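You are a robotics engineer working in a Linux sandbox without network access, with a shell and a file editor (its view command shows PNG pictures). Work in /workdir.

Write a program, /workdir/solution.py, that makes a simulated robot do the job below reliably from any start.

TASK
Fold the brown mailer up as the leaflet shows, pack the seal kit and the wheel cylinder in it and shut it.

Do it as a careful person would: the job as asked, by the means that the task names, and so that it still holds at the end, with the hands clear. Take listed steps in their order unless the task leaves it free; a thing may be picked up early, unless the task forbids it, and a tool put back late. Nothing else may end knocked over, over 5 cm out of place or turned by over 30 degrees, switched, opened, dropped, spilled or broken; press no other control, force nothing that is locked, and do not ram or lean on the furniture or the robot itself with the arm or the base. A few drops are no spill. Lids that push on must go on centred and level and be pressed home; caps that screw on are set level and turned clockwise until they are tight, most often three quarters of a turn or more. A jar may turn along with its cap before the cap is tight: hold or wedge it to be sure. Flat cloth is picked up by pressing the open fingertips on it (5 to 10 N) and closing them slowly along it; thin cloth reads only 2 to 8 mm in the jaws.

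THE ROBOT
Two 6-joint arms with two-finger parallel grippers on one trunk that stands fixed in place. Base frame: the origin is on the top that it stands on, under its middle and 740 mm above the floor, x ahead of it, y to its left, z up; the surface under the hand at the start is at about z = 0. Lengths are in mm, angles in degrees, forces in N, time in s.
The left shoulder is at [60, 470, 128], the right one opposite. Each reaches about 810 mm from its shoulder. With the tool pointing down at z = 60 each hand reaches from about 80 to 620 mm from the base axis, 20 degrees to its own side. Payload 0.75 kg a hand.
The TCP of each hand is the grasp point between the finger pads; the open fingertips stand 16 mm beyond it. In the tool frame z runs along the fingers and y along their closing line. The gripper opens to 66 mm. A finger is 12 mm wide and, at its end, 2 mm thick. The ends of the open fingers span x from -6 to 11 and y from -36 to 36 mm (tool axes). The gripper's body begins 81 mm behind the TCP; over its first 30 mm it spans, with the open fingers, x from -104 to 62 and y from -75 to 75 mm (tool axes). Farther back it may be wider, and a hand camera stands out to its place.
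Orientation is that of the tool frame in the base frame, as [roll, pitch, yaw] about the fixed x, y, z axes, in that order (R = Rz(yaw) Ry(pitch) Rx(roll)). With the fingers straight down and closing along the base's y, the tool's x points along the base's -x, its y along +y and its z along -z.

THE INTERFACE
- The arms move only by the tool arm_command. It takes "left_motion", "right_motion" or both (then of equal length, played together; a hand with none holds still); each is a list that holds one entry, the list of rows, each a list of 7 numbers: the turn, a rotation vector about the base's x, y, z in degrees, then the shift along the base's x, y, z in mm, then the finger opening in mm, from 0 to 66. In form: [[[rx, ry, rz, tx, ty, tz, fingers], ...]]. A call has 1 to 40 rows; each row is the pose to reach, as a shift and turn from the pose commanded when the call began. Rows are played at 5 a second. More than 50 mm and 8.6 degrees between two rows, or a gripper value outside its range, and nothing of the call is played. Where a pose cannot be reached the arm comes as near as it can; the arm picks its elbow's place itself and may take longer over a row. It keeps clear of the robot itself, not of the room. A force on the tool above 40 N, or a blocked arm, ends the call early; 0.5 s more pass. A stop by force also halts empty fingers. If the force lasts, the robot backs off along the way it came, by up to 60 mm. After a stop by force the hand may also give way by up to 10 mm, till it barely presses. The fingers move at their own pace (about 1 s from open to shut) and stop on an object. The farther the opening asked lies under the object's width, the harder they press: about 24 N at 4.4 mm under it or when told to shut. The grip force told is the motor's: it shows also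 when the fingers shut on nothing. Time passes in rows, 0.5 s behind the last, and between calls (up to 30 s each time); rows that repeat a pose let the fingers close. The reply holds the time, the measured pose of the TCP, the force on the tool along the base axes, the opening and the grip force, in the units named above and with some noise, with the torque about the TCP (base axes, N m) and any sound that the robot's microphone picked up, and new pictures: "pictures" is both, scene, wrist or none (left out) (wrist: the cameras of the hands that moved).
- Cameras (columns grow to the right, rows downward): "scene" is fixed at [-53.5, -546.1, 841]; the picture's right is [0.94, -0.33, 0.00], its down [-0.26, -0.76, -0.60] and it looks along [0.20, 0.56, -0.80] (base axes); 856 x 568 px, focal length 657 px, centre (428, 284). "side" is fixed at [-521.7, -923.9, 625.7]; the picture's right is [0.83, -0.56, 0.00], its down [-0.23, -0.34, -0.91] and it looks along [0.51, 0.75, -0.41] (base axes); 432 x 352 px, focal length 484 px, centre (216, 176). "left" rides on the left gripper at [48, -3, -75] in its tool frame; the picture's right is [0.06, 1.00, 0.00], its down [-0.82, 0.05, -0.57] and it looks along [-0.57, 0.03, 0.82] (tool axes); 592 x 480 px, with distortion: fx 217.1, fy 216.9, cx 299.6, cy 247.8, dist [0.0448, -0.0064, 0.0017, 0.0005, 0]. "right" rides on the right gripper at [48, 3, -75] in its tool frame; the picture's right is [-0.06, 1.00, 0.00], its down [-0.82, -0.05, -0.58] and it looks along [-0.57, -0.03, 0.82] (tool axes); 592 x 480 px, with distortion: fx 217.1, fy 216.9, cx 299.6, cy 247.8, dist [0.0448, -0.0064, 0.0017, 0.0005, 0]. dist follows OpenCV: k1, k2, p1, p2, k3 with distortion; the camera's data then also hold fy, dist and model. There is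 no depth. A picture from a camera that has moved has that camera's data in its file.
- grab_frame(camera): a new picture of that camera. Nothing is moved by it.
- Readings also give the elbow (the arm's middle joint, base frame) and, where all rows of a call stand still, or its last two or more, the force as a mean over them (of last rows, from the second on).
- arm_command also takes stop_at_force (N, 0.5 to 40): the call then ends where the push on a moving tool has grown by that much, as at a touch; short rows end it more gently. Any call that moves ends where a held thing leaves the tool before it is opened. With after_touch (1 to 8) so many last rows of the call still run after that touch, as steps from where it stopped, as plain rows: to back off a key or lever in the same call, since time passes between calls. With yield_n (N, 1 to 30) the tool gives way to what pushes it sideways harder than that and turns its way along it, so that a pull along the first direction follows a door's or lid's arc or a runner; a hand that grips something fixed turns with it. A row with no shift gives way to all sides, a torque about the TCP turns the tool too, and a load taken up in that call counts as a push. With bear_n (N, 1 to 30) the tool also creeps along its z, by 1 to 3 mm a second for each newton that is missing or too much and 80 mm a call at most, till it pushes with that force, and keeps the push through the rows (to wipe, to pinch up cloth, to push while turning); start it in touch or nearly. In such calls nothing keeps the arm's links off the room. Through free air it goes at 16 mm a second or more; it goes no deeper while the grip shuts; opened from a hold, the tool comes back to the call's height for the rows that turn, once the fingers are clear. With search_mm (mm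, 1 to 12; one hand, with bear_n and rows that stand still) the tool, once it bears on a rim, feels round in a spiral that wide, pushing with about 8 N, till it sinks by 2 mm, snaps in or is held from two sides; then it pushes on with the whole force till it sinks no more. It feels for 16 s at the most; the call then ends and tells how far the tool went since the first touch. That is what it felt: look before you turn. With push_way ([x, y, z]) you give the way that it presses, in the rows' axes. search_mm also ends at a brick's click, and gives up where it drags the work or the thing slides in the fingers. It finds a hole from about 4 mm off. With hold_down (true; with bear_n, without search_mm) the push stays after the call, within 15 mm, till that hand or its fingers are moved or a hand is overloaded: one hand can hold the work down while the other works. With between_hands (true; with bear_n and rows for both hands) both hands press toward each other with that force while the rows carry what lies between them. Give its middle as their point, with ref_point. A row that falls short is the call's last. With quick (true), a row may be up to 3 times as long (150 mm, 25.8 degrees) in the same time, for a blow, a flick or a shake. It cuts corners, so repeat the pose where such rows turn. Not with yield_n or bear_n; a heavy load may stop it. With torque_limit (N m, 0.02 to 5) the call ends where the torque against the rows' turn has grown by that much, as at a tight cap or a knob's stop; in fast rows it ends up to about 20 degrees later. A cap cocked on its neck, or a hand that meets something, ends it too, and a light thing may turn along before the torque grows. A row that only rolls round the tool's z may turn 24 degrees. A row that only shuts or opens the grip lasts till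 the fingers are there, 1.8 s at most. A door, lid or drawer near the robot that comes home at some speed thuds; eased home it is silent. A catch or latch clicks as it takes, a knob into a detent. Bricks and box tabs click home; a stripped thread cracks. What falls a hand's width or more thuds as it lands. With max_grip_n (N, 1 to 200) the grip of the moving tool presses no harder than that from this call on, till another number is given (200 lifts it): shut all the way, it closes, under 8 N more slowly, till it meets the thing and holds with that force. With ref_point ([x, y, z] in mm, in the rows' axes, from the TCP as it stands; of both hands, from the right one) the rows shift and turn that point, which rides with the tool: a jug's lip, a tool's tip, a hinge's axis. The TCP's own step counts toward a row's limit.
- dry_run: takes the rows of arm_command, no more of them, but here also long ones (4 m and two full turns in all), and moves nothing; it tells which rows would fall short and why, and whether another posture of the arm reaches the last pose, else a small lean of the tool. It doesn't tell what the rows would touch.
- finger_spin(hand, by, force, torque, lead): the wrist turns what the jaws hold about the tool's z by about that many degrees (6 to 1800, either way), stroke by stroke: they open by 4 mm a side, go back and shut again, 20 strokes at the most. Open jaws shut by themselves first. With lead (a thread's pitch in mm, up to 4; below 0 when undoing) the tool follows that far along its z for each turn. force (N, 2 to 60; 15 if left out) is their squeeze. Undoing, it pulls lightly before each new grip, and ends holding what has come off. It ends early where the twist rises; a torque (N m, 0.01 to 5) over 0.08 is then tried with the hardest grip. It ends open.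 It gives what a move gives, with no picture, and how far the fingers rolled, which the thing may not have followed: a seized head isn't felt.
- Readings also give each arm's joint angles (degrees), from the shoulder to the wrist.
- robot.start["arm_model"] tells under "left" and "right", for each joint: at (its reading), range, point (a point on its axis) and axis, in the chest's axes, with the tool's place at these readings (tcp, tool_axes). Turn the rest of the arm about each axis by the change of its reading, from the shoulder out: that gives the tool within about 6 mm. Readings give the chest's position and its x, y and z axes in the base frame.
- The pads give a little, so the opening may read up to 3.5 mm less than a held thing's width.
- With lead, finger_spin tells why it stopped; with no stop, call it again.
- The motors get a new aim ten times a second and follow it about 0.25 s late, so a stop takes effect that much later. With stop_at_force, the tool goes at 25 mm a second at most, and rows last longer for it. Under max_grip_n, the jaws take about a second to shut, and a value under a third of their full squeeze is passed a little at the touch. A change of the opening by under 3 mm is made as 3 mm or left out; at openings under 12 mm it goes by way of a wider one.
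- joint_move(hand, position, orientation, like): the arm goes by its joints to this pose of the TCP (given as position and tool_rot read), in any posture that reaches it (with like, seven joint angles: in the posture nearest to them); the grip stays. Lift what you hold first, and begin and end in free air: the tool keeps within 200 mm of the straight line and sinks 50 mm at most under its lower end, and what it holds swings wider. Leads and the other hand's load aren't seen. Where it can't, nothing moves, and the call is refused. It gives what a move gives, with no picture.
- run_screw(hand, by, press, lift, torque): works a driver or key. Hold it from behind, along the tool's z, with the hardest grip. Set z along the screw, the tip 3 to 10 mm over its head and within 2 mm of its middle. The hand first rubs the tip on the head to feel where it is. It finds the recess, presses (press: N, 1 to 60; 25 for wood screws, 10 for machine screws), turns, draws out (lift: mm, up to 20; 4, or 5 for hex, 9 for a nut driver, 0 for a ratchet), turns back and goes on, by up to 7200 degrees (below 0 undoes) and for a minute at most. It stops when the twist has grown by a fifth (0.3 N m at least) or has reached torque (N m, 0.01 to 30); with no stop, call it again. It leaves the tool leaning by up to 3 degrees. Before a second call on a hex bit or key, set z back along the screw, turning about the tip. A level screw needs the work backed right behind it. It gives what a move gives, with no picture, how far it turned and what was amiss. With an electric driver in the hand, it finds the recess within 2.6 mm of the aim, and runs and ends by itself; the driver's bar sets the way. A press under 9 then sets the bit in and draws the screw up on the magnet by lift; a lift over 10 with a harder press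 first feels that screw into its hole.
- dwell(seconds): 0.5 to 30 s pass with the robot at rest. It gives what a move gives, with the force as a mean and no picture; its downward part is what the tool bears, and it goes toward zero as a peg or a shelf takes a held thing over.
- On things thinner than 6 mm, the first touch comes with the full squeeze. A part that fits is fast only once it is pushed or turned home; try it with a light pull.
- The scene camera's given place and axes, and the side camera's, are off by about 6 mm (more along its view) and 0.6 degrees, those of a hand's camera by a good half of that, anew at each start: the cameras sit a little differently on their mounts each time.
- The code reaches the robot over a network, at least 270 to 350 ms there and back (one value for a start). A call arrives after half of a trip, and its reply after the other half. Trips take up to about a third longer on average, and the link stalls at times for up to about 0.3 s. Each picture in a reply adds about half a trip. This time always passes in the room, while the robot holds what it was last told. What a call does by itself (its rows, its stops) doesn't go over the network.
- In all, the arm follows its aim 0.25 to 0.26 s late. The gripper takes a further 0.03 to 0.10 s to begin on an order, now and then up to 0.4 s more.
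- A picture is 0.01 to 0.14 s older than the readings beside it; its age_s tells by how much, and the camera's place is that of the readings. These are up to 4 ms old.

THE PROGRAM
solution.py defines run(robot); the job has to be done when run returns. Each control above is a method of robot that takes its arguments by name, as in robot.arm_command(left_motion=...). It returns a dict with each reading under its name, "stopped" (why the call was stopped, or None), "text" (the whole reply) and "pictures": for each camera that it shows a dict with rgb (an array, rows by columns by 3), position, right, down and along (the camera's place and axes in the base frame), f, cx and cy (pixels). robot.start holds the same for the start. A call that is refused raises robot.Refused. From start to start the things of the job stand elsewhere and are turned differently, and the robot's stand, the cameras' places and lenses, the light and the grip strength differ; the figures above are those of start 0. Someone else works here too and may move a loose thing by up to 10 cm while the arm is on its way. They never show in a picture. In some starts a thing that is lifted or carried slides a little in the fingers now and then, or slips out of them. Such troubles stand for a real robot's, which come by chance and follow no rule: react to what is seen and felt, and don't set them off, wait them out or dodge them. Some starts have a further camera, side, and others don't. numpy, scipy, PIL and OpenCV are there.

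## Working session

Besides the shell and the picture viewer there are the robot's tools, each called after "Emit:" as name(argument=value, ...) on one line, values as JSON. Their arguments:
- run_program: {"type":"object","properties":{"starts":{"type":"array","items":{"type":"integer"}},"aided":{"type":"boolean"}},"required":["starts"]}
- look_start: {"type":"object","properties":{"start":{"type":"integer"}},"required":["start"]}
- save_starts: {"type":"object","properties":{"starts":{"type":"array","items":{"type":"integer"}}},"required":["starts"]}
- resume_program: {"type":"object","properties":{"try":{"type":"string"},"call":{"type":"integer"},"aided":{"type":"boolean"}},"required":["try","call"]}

Start 0 reads:
time_s: 0.0
left_position: [346.4, 75.8, 206.8]
left_tool_rot: [179.5, -0.4, 179.9]
left_force: [-0.1, 0.1, 0.6]
left_torque: [0.0, -0.03, 0.02]
left_gripper_width: 65.9
left_gripper_force: 0.1
left_joint angles: [54.0, 27.8, 0.0, 54.4, 0.1, 98.5, 53.9]
left_elbow: [173.1, 314.0, 365.8]
right_position: [367.9, -199.3, 207.7]
right_tool_rot: [-179.5, -0.5, -179.9]
right_force: [0.3, 0.3, 0.1]
right_torque: [0.06, 0.01, 0.02]
right_gripper_width: 65.9
right_gripper_force: 0.0
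right_joint angles: [41.3, 10.3, 0.0, 80.6, 0.0, 89.8, 41.2]
right_elbow: [143.9, -395.9, 412.9]
chest position: [-0.0, -0.2, 128.0]
chest axes: [[1.0, 0.0, 0.0], [0.0, 1.0, 0.0], [0.0, 0.0, 1.0]]
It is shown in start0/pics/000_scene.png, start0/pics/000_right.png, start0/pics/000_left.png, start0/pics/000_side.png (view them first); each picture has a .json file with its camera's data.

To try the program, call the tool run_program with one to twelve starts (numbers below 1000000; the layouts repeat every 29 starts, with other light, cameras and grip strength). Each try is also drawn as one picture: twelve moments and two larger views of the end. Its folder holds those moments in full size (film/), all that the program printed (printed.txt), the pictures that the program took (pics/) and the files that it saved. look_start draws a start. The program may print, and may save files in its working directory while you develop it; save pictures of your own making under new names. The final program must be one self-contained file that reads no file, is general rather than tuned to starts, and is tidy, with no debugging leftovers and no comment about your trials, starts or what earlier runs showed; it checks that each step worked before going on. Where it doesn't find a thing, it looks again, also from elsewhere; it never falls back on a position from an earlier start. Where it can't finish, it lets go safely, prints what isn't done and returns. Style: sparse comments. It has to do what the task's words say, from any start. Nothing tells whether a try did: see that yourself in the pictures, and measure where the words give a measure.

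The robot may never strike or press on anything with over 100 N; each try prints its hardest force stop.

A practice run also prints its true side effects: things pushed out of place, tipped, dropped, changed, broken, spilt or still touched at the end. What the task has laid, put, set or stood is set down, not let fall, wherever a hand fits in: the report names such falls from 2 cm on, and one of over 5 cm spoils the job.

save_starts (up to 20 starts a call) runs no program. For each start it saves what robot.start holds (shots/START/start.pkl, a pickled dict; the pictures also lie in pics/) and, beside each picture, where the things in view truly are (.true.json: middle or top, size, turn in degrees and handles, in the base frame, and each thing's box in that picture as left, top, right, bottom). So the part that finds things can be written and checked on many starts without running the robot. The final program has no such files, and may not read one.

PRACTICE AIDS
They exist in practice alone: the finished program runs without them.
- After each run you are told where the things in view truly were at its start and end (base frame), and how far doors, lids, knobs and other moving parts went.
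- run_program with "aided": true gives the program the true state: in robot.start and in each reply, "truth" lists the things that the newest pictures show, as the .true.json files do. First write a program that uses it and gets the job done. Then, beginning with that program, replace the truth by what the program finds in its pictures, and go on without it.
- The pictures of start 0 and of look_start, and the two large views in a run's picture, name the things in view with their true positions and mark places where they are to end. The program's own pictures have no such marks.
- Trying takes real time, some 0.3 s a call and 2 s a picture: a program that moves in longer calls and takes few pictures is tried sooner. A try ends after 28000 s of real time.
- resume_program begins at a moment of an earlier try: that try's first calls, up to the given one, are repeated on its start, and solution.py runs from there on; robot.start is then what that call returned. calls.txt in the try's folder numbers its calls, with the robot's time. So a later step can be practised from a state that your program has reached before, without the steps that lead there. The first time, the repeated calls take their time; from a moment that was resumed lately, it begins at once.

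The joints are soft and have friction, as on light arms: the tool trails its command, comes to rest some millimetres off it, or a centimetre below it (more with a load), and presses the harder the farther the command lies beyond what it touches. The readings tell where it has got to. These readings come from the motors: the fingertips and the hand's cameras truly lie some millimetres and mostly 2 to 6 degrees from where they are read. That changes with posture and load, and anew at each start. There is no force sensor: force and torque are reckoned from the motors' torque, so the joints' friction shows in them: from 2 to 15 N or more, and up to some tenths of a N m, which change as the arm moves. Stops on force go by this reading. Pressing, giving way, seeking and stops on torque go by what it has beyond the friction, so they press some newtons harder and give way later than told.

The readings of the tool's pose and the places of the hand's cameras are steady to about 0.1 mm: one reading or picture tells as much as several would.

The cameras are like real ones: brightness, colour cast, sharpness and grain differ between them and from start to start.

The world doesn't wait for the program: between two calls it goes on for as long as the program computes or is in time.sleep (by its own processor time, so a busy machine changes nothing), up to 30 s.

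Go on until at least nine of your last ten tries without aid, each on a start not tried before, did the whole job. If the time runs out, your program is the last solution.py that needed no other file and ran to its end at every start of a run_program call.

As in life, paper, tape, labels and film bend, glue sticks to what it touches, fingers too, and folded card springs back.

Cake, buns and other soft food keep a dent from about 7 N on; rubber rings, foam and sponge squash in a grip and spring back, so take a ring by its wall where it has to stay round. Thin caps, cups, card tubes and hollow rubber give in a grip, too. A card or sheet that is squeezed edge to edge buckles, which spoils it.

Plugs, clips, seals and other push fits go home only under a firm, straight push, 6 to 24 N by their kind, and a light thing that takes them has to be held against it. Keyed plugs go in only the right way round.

```bash
cd /workdir; ls -laR . | head -50; cat start0/pics/*.json; nproc; free -g; python3 --version
```

```text
.:
total 16
drwxr-xr-x  4 agent agent 4096 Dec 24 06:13 .
drwxr-xr-x 22 root  root  4096 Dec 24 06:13 ..
drwxr-xr-x  2 agent agent 4096 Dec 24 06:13 pics
drwxr-xr-x  3 agent agent 4096 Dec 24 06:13 start0

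./pics:
total 8
drwxr-xr-x 2 agent agent 4096 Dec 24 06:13 .
drwxr-xr-x 4 agent agent 4096 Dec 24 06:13 ..

./start0:
total 12
drwxr-xr-x 3 agent agent 4096 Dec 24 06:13 .
drwxr-xr-x 4 agent agent 4096 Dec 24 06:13 ..
drwxr-xr-x 2 agent agent 4096 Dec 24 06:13 pics

./start0/pics:
total 1708
drwxr-xr-x 2 agent agent   4096 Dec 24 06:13 .
drwxr-xr-x 3 agent agent   4096 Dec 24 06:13 ..
-rw-r--r-- 1 agent agent    271 Jan  1  1970 000_left.json
-rw-r--r-- 1 agent agent 375052 Jan  1  1970 000_left.png
-rw-r--r-- 1 agent agent    276 Jan  1  1970 000_right.json
-rw-r--r-- 1 agent agent 403103 Jan  1  1970 000_right.png
-rw-r--r-- 1 agent agent    194 Jan  1  1970 000_scene.json
-rw-r--r-- 1 agent agent 679375 Jan  1  1970 000_scene.png
-rw-r--r-- 1 agent agent    195 Jan  1  1970 000_side.json
-rw-r--r-- 1 agent agent 262013 Jan  1  1970 000_side.png
{"position": [298.0, 72.6, 282.0], "right": [-0.0575, 0.9983, 0.0099], "down": [0.8214, 0.0416, 0.569], "along": [0.5676, 0.0408, -0.8223], "f": 217.1, "cx": 299.6, "cy": 247.8, "fy": 216.9, "dist": [0.0448, -0.0064, 0.0017, 0.0005, 0], "model": "radial", "age_s": 0.046}{"position": [319.6, -195.8, 282.9], "right": [0.0582, 0.9983, -0.0091], "down": [0.8221, -0.0427, 0.5678], "along": [0.5664, -0.0405, -0.8231], "f": 217.1, "cx": 299.6, "cy": 247.8, "fy": 216.9, "dist": [0.0448, -0.0064, 0.0017, 0.0005, 0], "model": "radial", "age_s": 0.046}{"position": [-53.5, -546.1, 841.0], "right": [0.9442, -0.3294, 0.0], "down": [-0.264, -0.7567, -0.5981], "along": [0.197, 0.5647, -0.8014], "f": 656.8, "cx": 428.0, "cy": 284.0, "age_s": 0.044}{"position": [-521.7, -923.9, 625.7], "right": [0.8272, -0.5618, 0.0], "down": [-0.23, -0.3387, -0.9123], "along": [0.5126, 0.7547, -0.4095], "f": 483.6, "cx": 216.0, "cy": 176.0, "age_s": 0.038}2
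               total        used        free      shared  buff/cache   available
Mem:               3           0           3           0           0           3
Swap:              0           0           0
Python 3.13.15
```

View /workdir/start0/pics/000_scene.png

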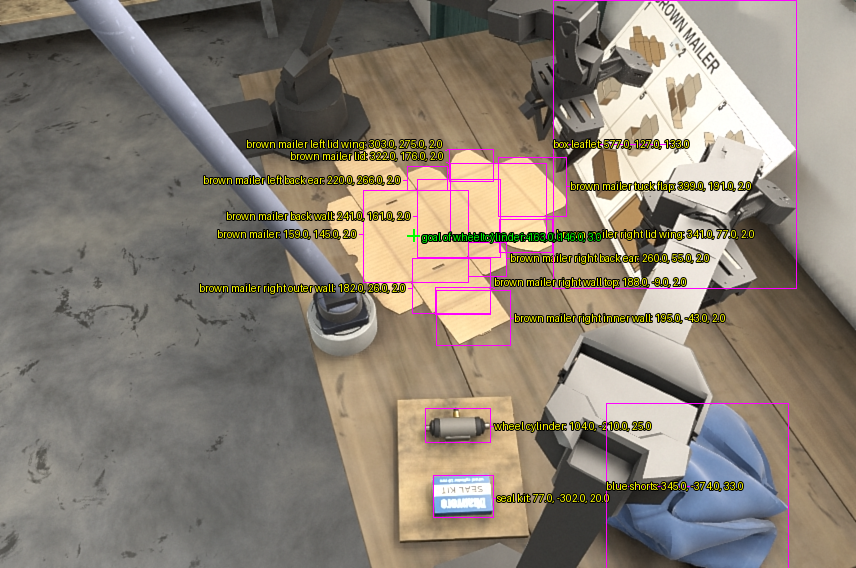

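View /workdir/start0/pics/000_right.png

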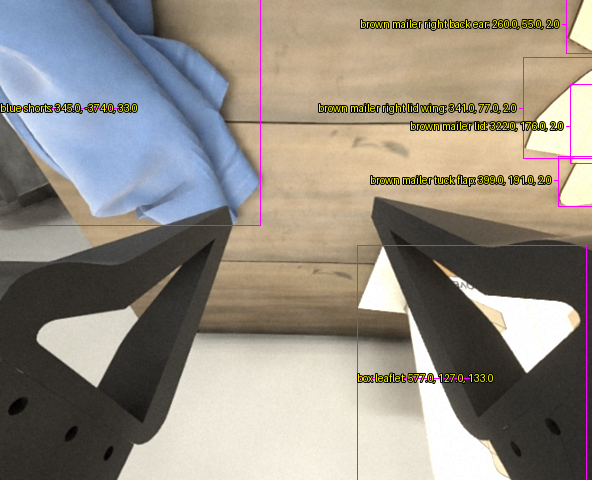

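View /workdir/start0/pics/000_left.png

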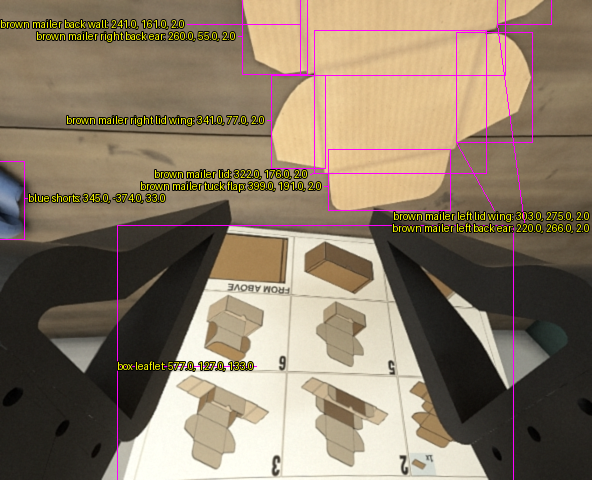

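View /workdir/start0/pics/000_side.png

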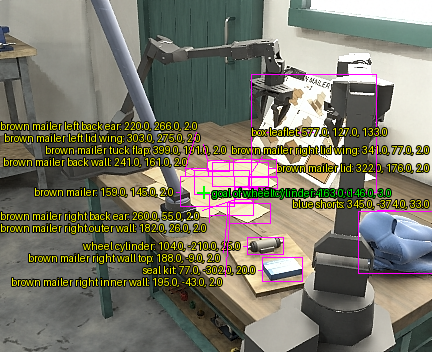

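Emit:
save_starts(starts=[0,1,2,3,4,5,6,7,8,9,10,11,12,13,14,15,16,17,18,19])

```text
shots/0: start.pkl, pics/000_scene.true.json, pics/000_right.true.json, pics/000_left.true.json, pics/000_side.true.json
shots/1: start.pkl, pics/000_scene.true.json, pics/000_right.true.json, pics/000_left.true.json, pics/000_side.true.json
shots/2: start.pkl, pics/000_scene.true.json, pics/000_right.true.json, pics/000_left.true.json, pics/000_side.true.json
shots/3: start.pkl, pics/000_scene.true.json, pics/000_right.true.json, pics/000_left.true.json, pics/000_side.true.json
shots/4: start.pkl, pics/000_scene.true.json, pics/000_right.true.json, pics/000_left.true.json, pics/000_side.true.json
shots/5: start.pkl, pics/000_scene.true.json, pics/000_right.true.json, pics/000_left.true.json, pics/000_side.true.json
shots/6: start.pkl, pics/000_scene.true.json, pics/000_right.true.json, pics/000_left.true.json, pics/000_side.true.json
shots/7: start.pkl, pics/000_scene.true.json, pics/000_right.true.json, pics/000_left.true.json, pics/000_side.true.json
shots/8: start.pkl, pics/000_scene.true.json, pics/000_right.true.json, pics/000_left.true.json, pics/000_side.true.json
shots/9: start.pkl, pics/000_scene.true.json, pics/000_right.true.json, pics/000_left.true.json, pics/000_side.true.json
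shots/10: start.pkl, pics/000_scene.true.json, pics/000_right.true.json, pics/000_left.true.json, pics/000_side.true.json
shots/11: start.pkl, pics/000_scene.true.json, pics/000_right.true.json, pics/000_left.true.json, pics/000_side.true.json
shots/12: start.pkl, pics/000_scene.true.json, pics/000_right.true.json, pics/000_left.true.json, pics/000_side.true.json
shots/13: start.pkl, pics/000_scene.true.json, pics/000_right.true.json, pics/000_left.true.json, pics/000_side.true.json
shots/14: start.pkl, pics/000_scene.true.json, pics/000_right.true.json, pics/000_left.true.json, pics/000_side.true.json
shots/15: start.pkl, pics/000_scene.true.json, pics/000_right.true.json, pics/000_left.true.json, pics/000_side.true.json
shots/16: start.pkl, pics/000_scene.true.json, pics/000_right.true.json, pics/000_left.true.json, pics/000_side.true.json
shots/17: start.pkl, pics/000_scene.true.json, pics/000_right.true.json, pics/000_left.true.json, pics/000_side.true.json
shots/18: start.pkl, pics/000_scene.true.json, pics/000_right.true.json, pics/000_left.true.json, pics/000_side.true.json
shots/19: start.pkl, pics/000_scene.true.json, pics/000_right.true.json, pics/000_left.true.json, pics/000_side.true.json
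```

Emit:
save_starts(starts=[20,21,22,23,24,25,26,27,28])

```text
shots/20: start.pkl, pics/000_scene.true.json, pics/000_right.true.json, pics/000_left.true.json, pics/000_side.true.json
shots/21: start.pkl, pics/000_scene.true.json, pics/000_right.true.json, pics/000_left.true.json, pics/000_side.true.json
shots/22: start.pkl, pics/000_scene.true.json, pics/000_right.true.json, pics/000_left.true.json, pics/000_side.true.json
shots/23: start.pkl, pics/000_scene.true.json, pics/000_right.true.json, pics/000_left.true.json, pics/000_side.true.json
shots/24: start.pkl, pics/000_scene.true.json, pics/000_right.true.json, pics/000_left.true.json, pics/000_side.true.json
shots/25: start.pkl, pics/000_scene.true.json, pics/000_right.true.json, pics/000_left.true.json, pics/000_side.true.json
shots/26: start.pkl, pics/000_scene.true.json, pics/000_right.true.json, pics/000_left.true.json, pics/000_side.true.json
shots/27: start.pkl, pics/000_scene.true.json, pics/000_right.true.json, pics/000_left.true.json, pics/000_side.true.json
shots/28: start.pkl, pics/000_scene.true.json, pics/000_right.true.json, pics/000_left.true.json, pics/000_side.true.json
```

```bash
cd /workdir; ls shots/0 shots/0/pics; cat shots/0/pics/000_scene.true.json; python3 -c "
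import pickle
d=pickle.load(open('shots/0/start.pkl','rb'))
for k,v in d.items():
    if k=='pictures': print(k,{kk:list(vv.keys()) for kk,vv in v.items()})
    else: print(k,v)
"; pip list 2>/dev/null
```

```text
shots/0:
pics
start.pkl

shots/0/pics:
000_left.json
000_left.png
000_left.true.json
000_right.json
000_right.png
000_right.true.json
000_scene.json
000_scene.png
000_scene.true.json
000_side.json
000_side.png
000_side.true.json
{"time_s": 0.0, "things": [{"name": "brown mailer", "centre": [159.0, 145.0, 2.0], "size": [176.0, 103.0, 3.0], "yaw": -79.0, "tilt": 0, "foot_top_z": [0.0, 3.0], "box": [363, 190, 468, 282]}, {"name": "seal kit", "centre": [77.0, -302.0, 20.0], "size": [72.0, 46.0, 16.0], "yaw": 164.0, "tilt": 0, "foot_top_z": [12.0, 28.0], "box": [433, 475, 493, 517]}, {"name": "brown mailer inside", "top": [163.0, 146.0, 3.0], "size": [132.0, 76.0], "yaw": -79.0}, {"name": "wheel cylinder", "centre": [104.0, -210.0, 25.0], "size": [86.0, 42.0, 26.0], "yaw": 164.0, "tilt": 0, "foot_top_z": [12.0, 38.0], "box": [425, 408, 490, 442]}, {"name": "brown mailer right lid wing", "centre": [341.0, 77.0, 2.0], "handles": [[355.0, 55.0, 2.0]], "moves": "turns", "axis": [-0.98, -0.19, 0.0], "pivot": [335.0, 100.0, 2.0], "now": 0.0, "shut_open": [90.0, 0.0], "box": [499, 219, 552, 252]}, {"name": "brown mailer right back ear", "centre": [260.0, 55.0, 2.0], "handles": [[259.0, 38.0, 2.0]], "moves": "turns", "axis": [-0.98, -0.19, 0.0], "pivot": [258.0, 78.0, 2.0], "now": 0.0, "shut_open": [90.0, 0.0], "box": [468, 242, 506, 276]}, {"name": "brown mailer lid", "centre": [322.0, 176.0, 2.0], "moves": "turns", "axis": [0.19, -0.98, 0.0], "pivot": [273.0, 167.0, 2.0], "now": -0.0, "shut_open": [90.0, 0.0], "box": [450, 163, 546, 239]}, {"name": "brown mailer tuck flap",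 "centre": [399.0, 191.0, 2.0], "handles": [[420.0, 195.0, 2.0]], "moves": "turns", "axis": [0.19, -0.98, 0.0], "pivot": [371.0, 186.0, 2.0], "now": -0.0, "shut_open": [90.0, 0.0], "box": [498, 157, 566, 216]}, {"name": "brown mailer back wall", "centre": [241.0, 161.0, 2.0], "moves": "turns", "axis": [0.19, -0.98, 0.0], "pivot": [209.0, 155.0, 2.0], "now": -0.0, "shut_open": [90.0, 0.0], "box": [417, 179, 500, 257]}, {"name": "blue shorts", "centre": [345.0, -374.0, 33.0], "corners": [[224.0, -339.0, 1.0], [371.0, -495.0, 1.0], [480.0, -389.0, 7.0], [407.0, -256.0, 10.0]], "top_z": 123.0, "own_corners": [[337.0, -426.0, 1.0], [454.0, -421.0, 1.0], [468.0, -313.0, 3.0], [319.0, -286.0, 3.0]], "lies_open": 0.18, "neck": [424.0, -358.0, 1.0], "box": [606, 403, 788, 568]}, {"name": "box leaflet", "centre": [577.0, 127.0, 133.0], "size": [420.0, 193.0, 265.0], "yaw": -96.0, "tilt": 0, "foot_top_z": [0.0, 265.0], "box": [553, 0, 796, 288]}, {"name": "brown mailer right outer wall", "centre": [182.0, 26.0, 2.0], "moves": "turns", "axis": [-0.98, -0.19, 0.0], "pivot": [175.0, 58.0, 2.0], "now": -0.0, "shut_open": [90.0, 0.0], "box": [412, 258, 490, 313]}, {"name": "brown mailer right wall top", "centre": [188.0, -9.0, 2.0], "moves": "turns", "axis": [-0.98, -0.19, 0.0], "pivot": [188.0, -5.0, 2.0], "now": -0.0, "shut_open": [90.0, 0.0], "box": [435, 287, 490, 314]}, {"name": "brown mailer right inner wall", "centre": [195.0, -43.0, 2.0], "handles": [[199.0, -67.0, 2.0]], "moves": "turns", "axis": [-0.98, -0.19, 0.0], "pivot": [189.0, -12.0, 2.0], "now": -0.0, "shut_open": [90.0, 0.0], "box": [436, 290, 510, 345]}, {"name": "brown mailer left lid wing", "centre": [303.0, 275.0, 2.0], "handles": [[308.0, 301.0, 2.0]], "moves": "turns", "axis": [0.98, 0.19, 0.0], "pivot": [306.0,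 252.0, 2.0], "now": 0.0, "shut_open": [90.0, 0.0], "box": [449, 149, 493, 181]}, {"name": "brown mailer left back ear", "centre": [220.0, 266.0, 2.0], "handles": [[213.0, 282.0, 2.0]], "moves": "turns", "axis": [0.98, 0.19, 0.0], "pivot": [226.0, 244.0, 2.0], "now": 0.0, "shut_open": [90.0, 0.0], "box": [407, 166, 447, 190]}]}stopped None
text time_s: 0.0
left_position: [346.4, 75.8, 206.8]
left_tool_rot: [179.5, -0.4, 179.9]
left_force: [-0.1, 0.1, 0.6]
left_torque: [0.0, -0.03, 0.02]
left_gripper_width: 65.9
left_gripper_force: 0.1
left_joint angles: [54.0, 27.8, 0.0, 54.4, 0.1, 98.5, 53.9]
left_elbow: [173.1, 314.0, 365.8]
right_position: [367.9, -199.3, 207.7]
right_tool_rot: [-179.5, -0.5, -179.9]
right_force: [0.3, 0.3, 0.1]
right_torque: [0.06, 0.01, 0.02]
right_gripper_width: 65.9
right_gripper_force: 0.0
right_joint angles: [41.3, 10.3, 0.0, 80.6, 0.0, 89.8, 41.2]
right_elbow: [143.9, -395.9, 412.9]
chest position: [-0.0, -0.2, 128.0]
chest axes: [[1.0, 0.0, 0.0], [0.0, 1.0, 0.0], [0.0, 0.0, 1.0]]
time_s 0.0
left_position [346.4, 75.8, 206.8]
left_tool_rot [179.5, -0.4, 179.9]
left_force [-0.1, 0.1, 0.6]
left_torque [0.0, -0.03, 0.02]
left_gripper_width 65.9
left_gripper_force 0.1
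left_joint angles [54.0, 27.8, 0.0, 54.4, 0.1, 98.5, 53.9]
left_elbow [173.1, 314.0, 365.8]
right_position [367.9, -199.3, 207.7]
right_tool_rot [-179.5, -0.5, -179.9]
right_force [0.3, 0.3, 0.1]
right_torque [0.06, 0.01, 0.02]
right_gripper_width 65.9
right_gripper_force 0.0
right_joint angles [41.3, 10.3, 0.0, 80.6, 0.0, 89.8, 41.2]
right_elbow [143.9, -395.9, 412.9]
chest position [-0.0, -0.2, 128.0]
chest axes [[1.0, 0.0, 0.0], [0.0, 1.0, 0.0], [0.0, 0.0, 1.0]]
pictures {'scene': ['position', 'right', 'down', 'along', 'f', 'cx', 'cy', 'age_s', 'rgb'], 'right': ['position', 'right', 'down', 'along', 'f', 'cx', 'cy', 'fy', 'dist', 'model', 'age_s', 'rgb'], 'left': ['position', 'right', 'down', 'along', 'f', 'cx', 'cy', 'fy', 'dist', 'model', 'age_s', 'rgb'], 'side': ['position', 'right', 'down', 'along', 'f', 'cx', 'cy', 'age_s', 'rgb']}
arm_model {'left': {'at': [53.99, 27.78, 0.0, 54.38, 0.06, 98.54, 53.86], 'range': [[-175.0, 175.0], [-104.0, 70.0], [0.0, 0.0], [2.0, 178.0], [-175.0, 175.0], [-105.0, 126.0], [-175.0, 175.0]], 'point': [[60.0, 470.0, -48.0], [60.0, 470.0, 0.0], [60.0, 470.0, 0.0], [173.2, 314.3, 237.7], [289.7, 154.0, 265.0], [347.9, 73.9, 278.6], [347.1, 74.8, 173.9]], 'axis': [[0.0, 0.0, -1.0], [0.8089, 0.5879, 0.0], [0.0, 0.0, 0.0], [0.8089, 0.5879, 0.0], [-0.5824, 0.8014, -0.1364], [0.809, 0.5878, -0.001], [0.008, -0.0093, 0.9999]], 'slides': [False, False, False, False, False, False, False], 'tcp': [346.4, 75.7, 78.9], 'tool_axes': [[-1.0, 0.0015, 0.0072], [0.0016, 1.0, 0.0093], [-0.0072, 0.0093, -0.9999]]}, 'right': {'at': [41.35, 10.33, 0.0, 80.64, -0.01, 89.75, 41.19], 'range': [[-175.0, 175.0], [-104.0, 70.0], [0.0, 0.0], [2.0, 178.0], [-175.0, 175.0], [-105.0, 126.0], [-175.0, 175.0]], 'point': [[60.0, -470.0, -48.0], [60.0, -470.0, 0.0], [60.0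, -470.0, 0.0], [144.4, -395.8, 284.5], [294.5, -263.7, 281.1], [369.5, -197.6, 279.4], [368.6, -198.5, 174.7]], 'axis': [[0.0, 0.0, 1.0], [-0.6606, 0.7507, 0.0], [0.0, 0.0, 0.0], [-0.6606, 0.7507, 0.0], [0.7506, 0.6605, -0.0169], [-0.6606, 0.7507, -0.0002], [-0.0093, -0.0085, -0.9999]], 'slides': [False, False, False, False, False, False, False], 'tcp': [367.8, -199.3, 79.7], 'tool_axes': [[-1.0, -0.002, 0.0085], [-0.002, 1.0, -0.0085], [-0.0085, -0.0085, -0.9999]]}}
```

```bash
cd /workdir; python3 -c "
import pickle,numpy as np,cv2
from PIL import Image
ims=[]
for s in range(29):
    d=pickle.load(open(f'shots/{s}/start.pkl','rb'))
    im=cv2.resize(d['pictures']['scene']['rgb'],(428,284),interpolation=cv2.INTER_AREA)
    cv2.putText(im,str(s),(5,25),0,0.9,(255,0,0),2)
    ims.append(im)
ims.append(ims[0]*0)
for k in range(2):
    g=np.vstack([np.hstack(ims[k*15+r*3:k*15+r*3+3]) for r in range(5)])
    Image.fromarray(g).save(f'/tmp/all{k}.png')
d=pickle.load(open(f'shots/0/start.pkl','rb'))
Image.fromarray(cv2.resize(d['pictures']['scene']['rgb'][0:380,300:820],None,fx=2.5,fy=2.5,interpolation=cv2.INTER_CUBIC)).save('/tmp/s0.png')
"; python3 -c "
import pkgutil; print([m.name for m in pkgutil.iter_modules() if 'site-packages' in str(m.module_finder)])"; which gcc g++ cc
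```

```text
['OpenGL', 'PIL', 'absl', 'etils', 'fsspec', 'glfw', 'importlib_resources', 'mujoco', 'numpy', 'scipy', 'typing_extensions', 'zipp']which: no gcc in (/usr/local/sbin:/usr/local/bin:/usr/sbin:/usr/bin:/sbin:/bin)
which: no g++ in (/usr/local/sbin:/usr/local/bin:/usr/sbin:/usr/bin:/sbin:/bin)
which: no cc in (/usr/local/sbin:/usr/local/bin:/usr/sbin:/usr/bin:/sbin:/bin)
```

View /tmp/all0.png

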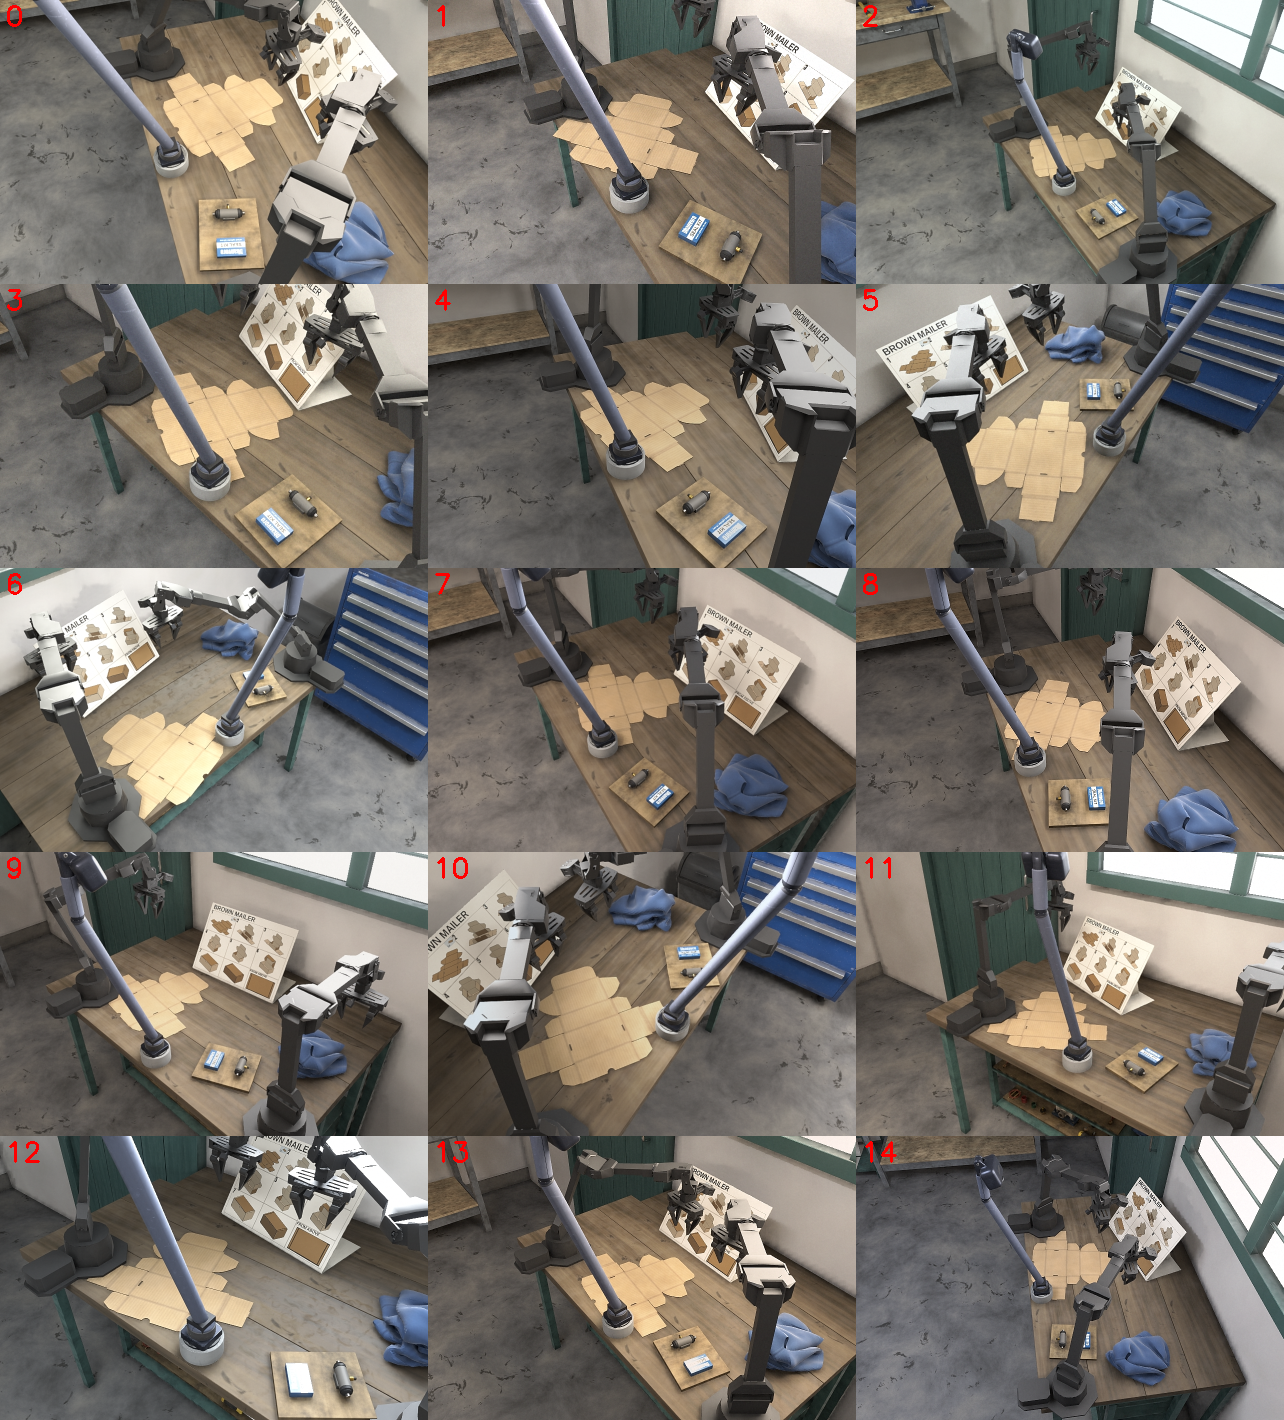

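View /tmp/all1.png

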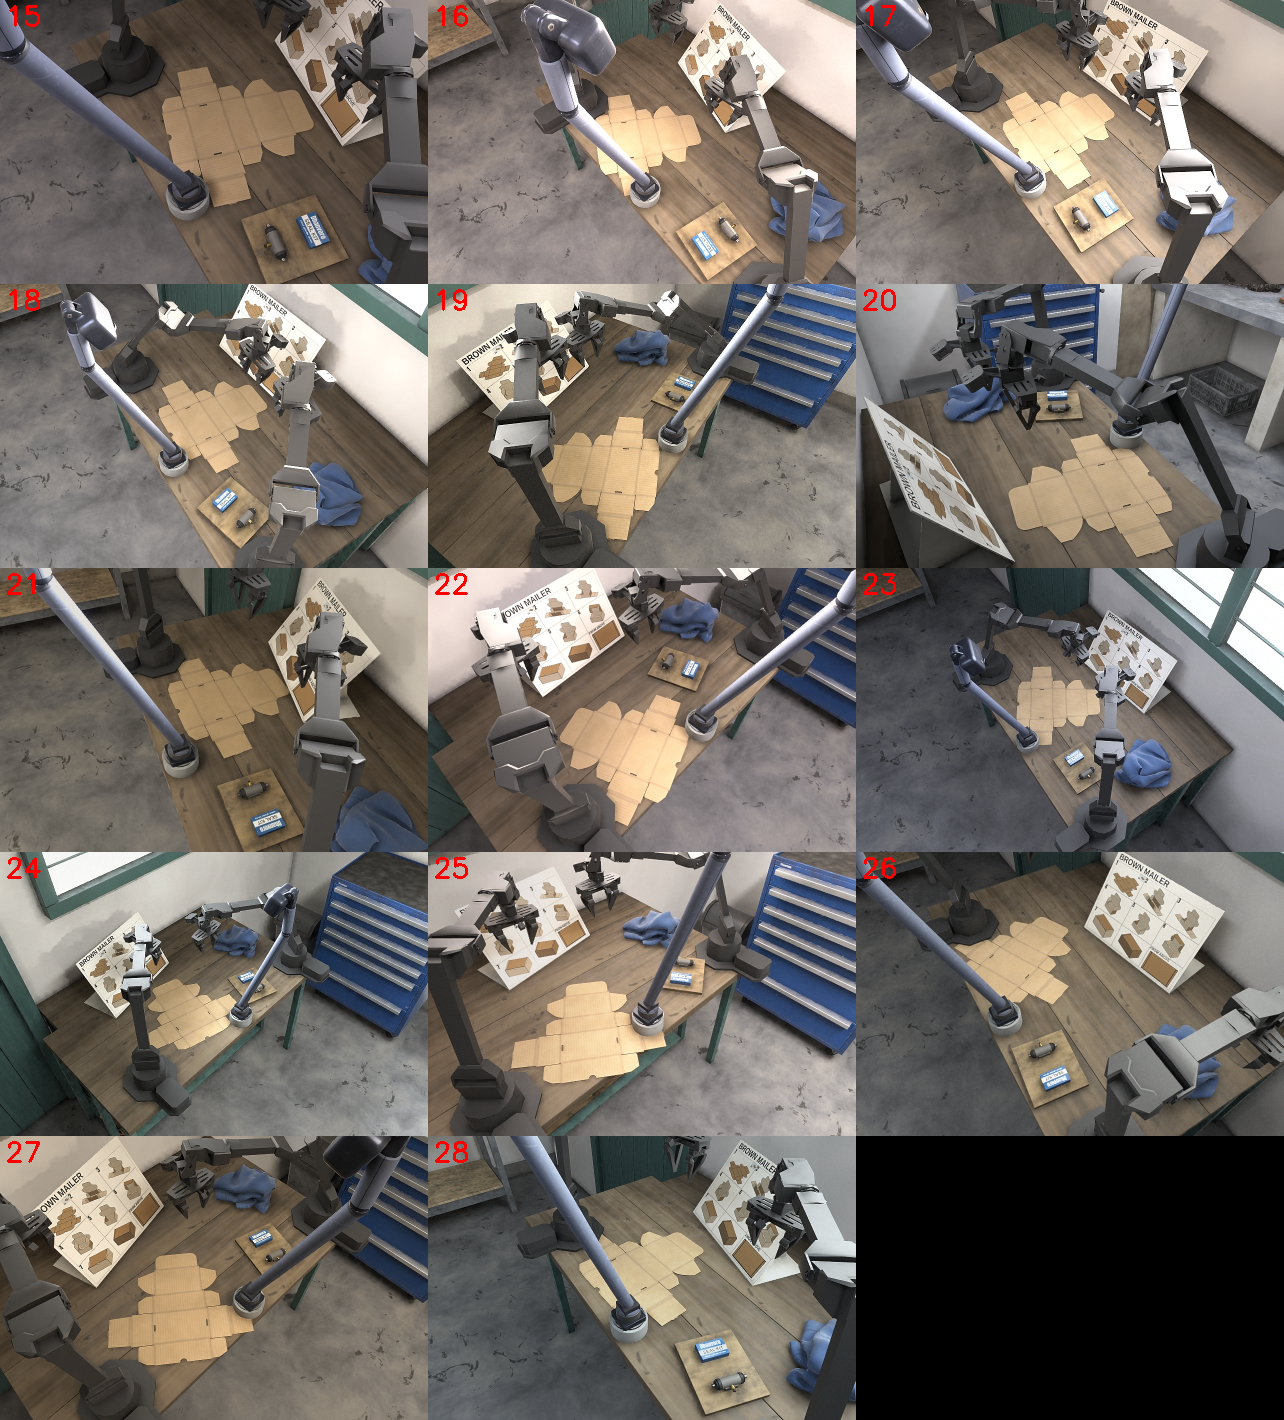

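View /tmp/s0.png

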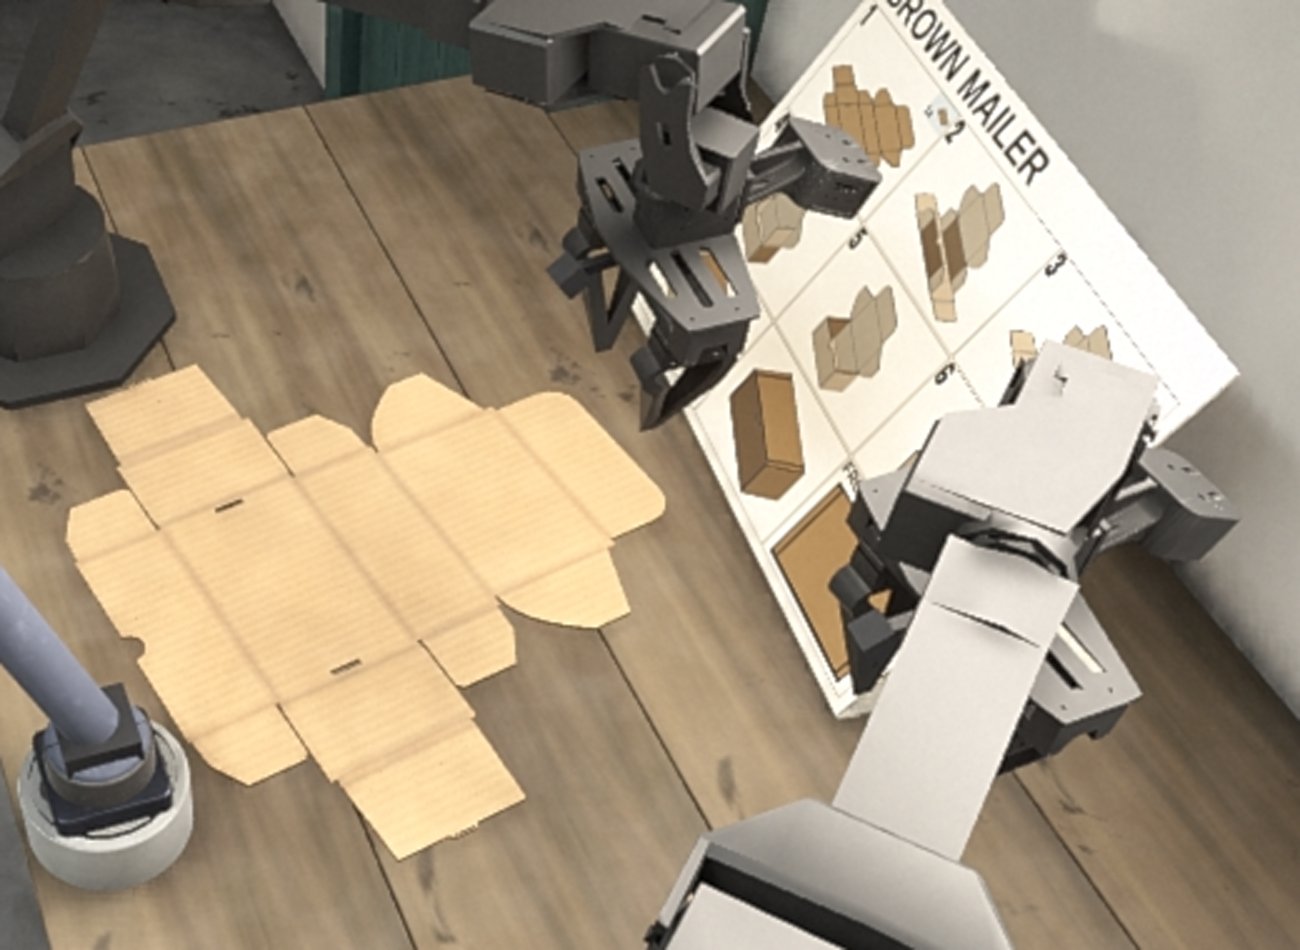

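```bash
cd /workdir; cat > /tmp/a.py <<'E'
import pickle,numpy as np,cv2,json,glob
from PIL import Image
for s in range(29):
    T={}
    for f in glob.glob(f'shots/{s}/pics/*.true.json'):
        for t in json.load(open(f))['things']: T[t['name']]=t
    d=pickle.load(open(f'shots/{s}/start.pkl','rb'))
    m=T['brown mailer'];k=T.get('seal kit',{});w=T.get('wheel cylinder',{});l=T['box leaflet'];sh=T.get('blue shorts',{})
    g=lambda v:[int(x) for x in v] if v else None
    print(s,g(m['centre'][:2]),int(m['yaw'])+90,g(m['size']),'kit',g(k.get('centre')),g(k.get('size')),k.get('yaw'),'cyl',g(w.get('centre')),g(w.get('size')),w.get('yaw'),'leaf',g(l['centre'][:2]),int(l['yaw']),'sh',g(sh.get('centre'))[:2],'side' in d['pictures'],d['arm_model']['left']['point'][0],d['arm_model']['right']['point'][0])
d=pickle.load(open(f'shots/26/start.pkl','rb'))
a=cv2.resize(d['pictures']['scene']['rgb'][0:300,440:760],None,fx=3.5,fy=3.5,interpolation=cv2.INTER_CUBIC)
Image.fromarray(a).save('/tmp/s0.png')
E
python3 /tmp/a.py
```

```text
0 [159, 145] 11 [176, 103, 3] kit [77, -302, 20] [72, 46, 16] 164.0 cyl [104, -210, 25] [86, 42, 26] 164.0 leaf [577, 127] -96 sh [345, -374] True [60.0, 470.0, -48.0] [60.0, -470.0, -48.0]Traceback (most recent call last):
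  File "/tmp/a.py", line 10, in <module>
    print(s,g(m['centre'][:2]),int(m['yaw'])+90,g(m['size']),'kit',g(k.get('centre')),g(k.get('size')),k.get('yaw'),'cyl',g(w.get('centre')),g(w.get('size')),w.get('yaw'),'leaf',g(l['centre'][:2]),int(l['yaw']),'sh',g(sh.get('centre'))[:2],'side' in d['pictures'],d['arm_model']['left']['point'][0],d['arm_model']['right']['point'][0])
                                                                                                                                                                                                                        ~~~~~~~~~~~~~~~~~~~^^^^
TypeError: 'NoneType' object is not subscriptable
```

View /tmp/s0.png

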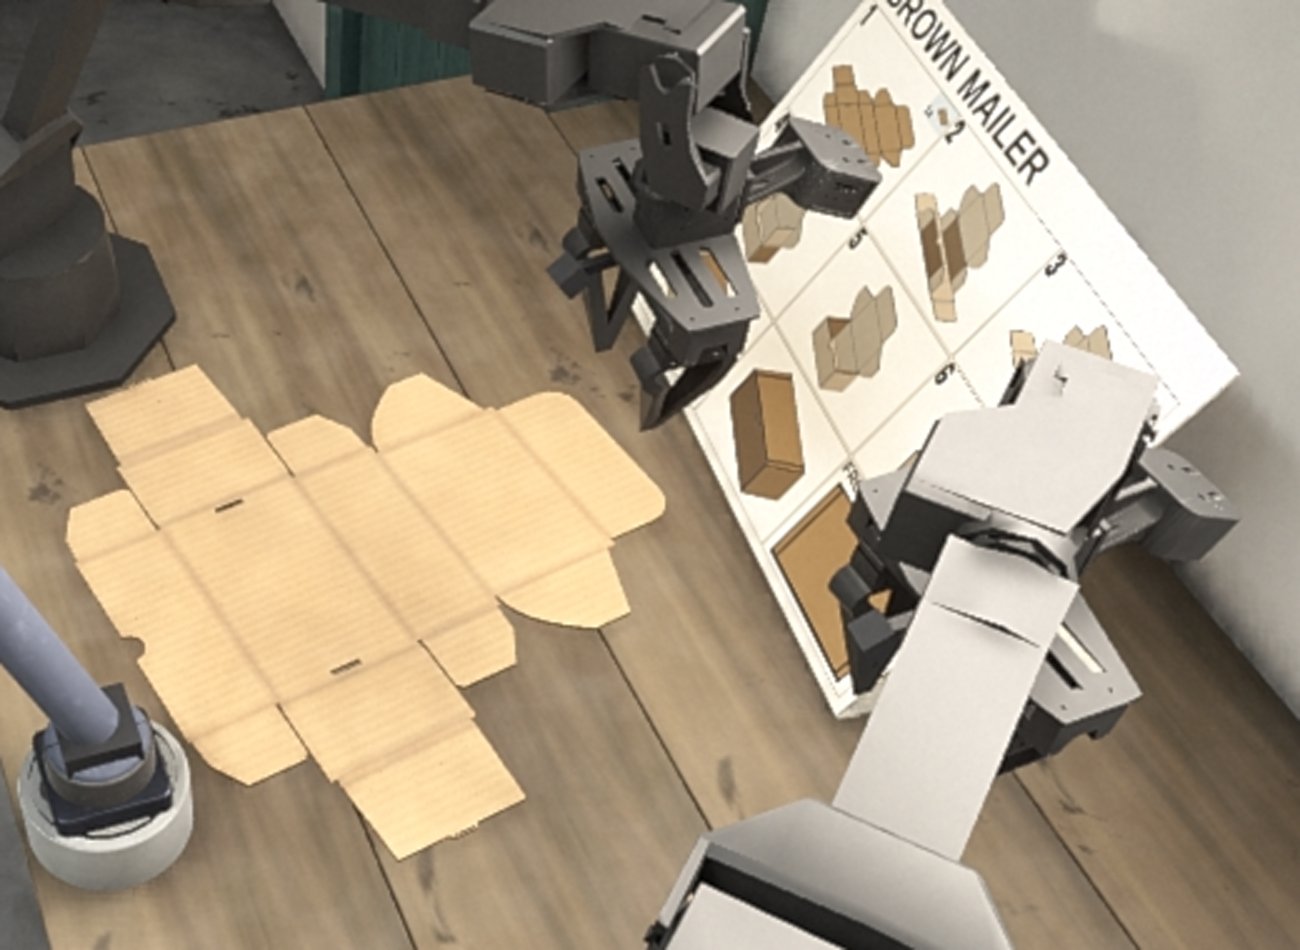

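```bash
cd /workdir; sed -i "s/g(sh.get('centre'))\[:2\]/g(sh.get('centre'))/; s/,d\['arm_model'\]\['right'\]\['point'\]\[0\])/)/; s/fx=3.5,fy=3.5/fx=3,fy=3/" /tmp/a.py; python3 /tmp/a.py
```

```text
0 [159, 145] 11 [176, 103, 3] kit [77, -302, 20] [72, 46, 16] 164.0 cyl [104, -210, 25] [86, 42, 26] 164.0 leaf [577, 127] -96 sh [345, -374, 33] True [60.0, 470.0, -48.0]
1 [83, 192] 39 [176, 103, 3] kit [81, -169, 20] [72, 46, 16] 28.0 cyl [125, -255, 25] [86, 42, 26] 28.0 leaf [535, 74] -100 sh None True [60.0, 470.0, -48.0]
2 [77, 198] -20 [176, 103, 3] kit [109, -222, 20] [72, 46, 16] -90.0 cyl [13, -222, 25] [86, 42, 26] -90.0 leaf [489, 133] -90 sh None True [60.0, 470.0, -48.0]
3 [122, 178] -23 [176, 103, 3] kit [18, -189, 20] [72, 46, 16] 84.0 cyl [114, -199, 25] [86, 42, 26] 84.0 leaf [534, 172] -111 sh None True [60.0, 470.0, -48.0]
4 [79, 165] 14 [176, 103, 3] kit [127, -276, 20] [72, 46, 16] -163.0 cyl [99, -184, 25] [86, 42, 26] -163.0 leaf [537, 25] -109 sh None True [60.0, 470.0, -48.0]
5 [145, 133] 28 [176, 103, 3] kit [154, -167, 20] [72, 46, 16] -58.0 cyl [73, -218, 25] [86, 42, 26] -58.0 leaf [558, 53] -97 sh None True [60.0, 470.0, -48.0]
6 [47, 202] 13 [176, 103, 3] kit [134, -272, 20] [72, 46, 16] -115.0 cyl [47, -232, 25] [86, 42, 26] -115.0 leaf [555, 134] -79 sh [345, -374, 33] True [60.0, 470.0, -48.0]
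7 [113, 189] -16 [176, 103, 3] kit [56, -274, 20] [72, 46, 16] -164.0 cyl [29, -182, 25] [86, 42, 26] -164.0 leaf [540, 3] -82 sh None True [60.0, 470.0, -48.0]
8 [110, 201] -34 [176, 103, 3] kit [138, -207, 20] [72, 46, 16] -108.0 cyl [47, -177, 25] [86, 42, 26] -108.0 leaf [599, 78] -97 sh None True [60.0, 470.0, -48.0]Traceback (most recent call last):
  File "/tmp/a.py", line 8, in <module>
    m=T['brown mailer'];k=T.get('seal kit',{});w=T.get('wheel cylinder',{});l=T['box leaflet'];sh=T.get('blue shorts',{})
                                                                              ~^^^^^^^^^^^^^^^
KeyError: 'box leaflet'
```

```bash
cd /workdir; sed -i "s/l=T\['box leaflet'\]/l=T.get('box leaflet',{'centre':[0,0],'yaw':0})/" /tmp/a.py; python3 /tmp/a.py | tail -20 | sed 's/\[176, 103, 3\]//; s/\[72, 46, 16\]//; s/\[86, 42, 26\]//'
```

```text
9 [158, 263] -8  kit [113, -164, 20]  24.0 cyl [152, -252, 25]  24.0 leaf [0, 0] 0 sh [345, -374, 33] True [60.0, 470.0, -48.0]
10 [161, 155] -32  kit [102, -274, 20]  -140.0 cyl [41, -200, 25]  -141.0 leaf [553, 152] -77 sh [345, -374, 33] True [60.0, 470.0, -48.0]
11 [93, 199] 29  kit [152, -196, 20]  -101.0 cyl [58, -178, 25]  -101.0 leaf [493, 187] -108 sh [295, -374, 33] True [60.0, 470.0, -48.0]
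12 [88, 191] 16  kit [49, -219, 20]  38.0 cyl [108, -294, 25]  38.0 leaf [543, 96] -101 sh [346, -374, 33] True [60.0, 470.0, -48.0]
13 [111, 133] -8  kit [91, -275, 20]  166.0 cyl [114, -182, 25]  166.0 leaf [548, 136] -91 sh [345, -374, 33] True [60.0, 470.0, -48.0]
14 [87, 186] -8  kit [151, -272, 20]  -100.0 cyl [56, -255, 25]  -100.0 leaf [535, 238] -77 sh [345, -374, 33] True [60.0, 470.0, -48.0]
15 [153, 151] -18  kit [196, -218, 20]  -103.0 cyl [102, -196, 25]  -103.0 leaf [552, 104] -102 sh None True [60.0, 470.0, -48.0]
16 [91, 209] -29  kit [25, -247, 20]  81.0 cyl [119, -262, 25]  81.0 leaf [556, 160] -108 sh None True [60.0, 470.0, -48.0]
17 [148, 127] -5  kit [137, -206, 20]  -97.0 cyl [42, -194, 25]  -97.0 leaf [578, 113] -86 sh None True [60.0, 470.0, -48.0]
18 [162, 111] -3  kit [71, -216, 20]  14.0 cyl [94, -310, 25]  14.0 leaf [563, 217] -87 sh None True [60.0, 470.0, -48.0]
19 [83, 188] 26  kit [93, -268, 20]  -177.0 cyl [88, -172, 25]  -177.0 leaf [588, 57] -87 sh None True [60.0, 470.0, -48.0]
20 [141, 150] -8  kit [92, -315, 20]  158.0 cyl [127, -225, 25]  158.0 leaf [582, 63] -82 sh [345, -424, 33] True [60.0, 470.0, -48.0]
21 [164, 188] 0  kit [139, -255, 20]  178.0 cyl [143, -159, 25]  178.0 leaf [546, 171] -104 sh None True [60.0, 470.0, -48.0]
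22 [73, 192] 21  kit [176, -163, 20]  109.0 cyl [266, -131, 25]  109.0 leaf [585, 83] -88 sh None True [60.0, 470.0, -48.0]
23 [163, 149] -32  kit [128, -182, 20]  1.0 cyl [129, -278, 25]  1.0 leaf [596, 55] -82 sh [346, -374, 33] True [60.0, 470.0, -48.0]
24 [145, 153] -13  kit [140, -204, 20]  -107.0 cyl [48, -176, 25]  -107.0 leaf [549, 203] -76 sh None True [60.0, 470.0, -48.0]
25 [61, 181] -33  kit [60, -222, 20]  35.0 cyl [115, -301, 25]  35.0 leaf [581, 62] -79 sh [346, -374, 33] True [60.0, 470.0, -48.0]
26 [103, 206] 25  kit [39, -245, 20]  174.0 cyl [49, -150, 25]  174.0 leaf [0, 0] 0 sh [345, -374, 33] True [60.0, 470.0, -48.0]
27 [97, 204] -37  kit [144, -224, 20]  -104.0 cyl [51, -201, 25]  -104.0 leaf [553, 147] -72 sh None True [60.0, 470.0, -48.0]
28 [108, 179] 3  kit [126, -186, 20]  -17.0 cyl [98, -277, 25]  -17.0 leaf [540, 102] -105 sh [346, -374, 33] True [60.0, 470.0, -48.0]
```

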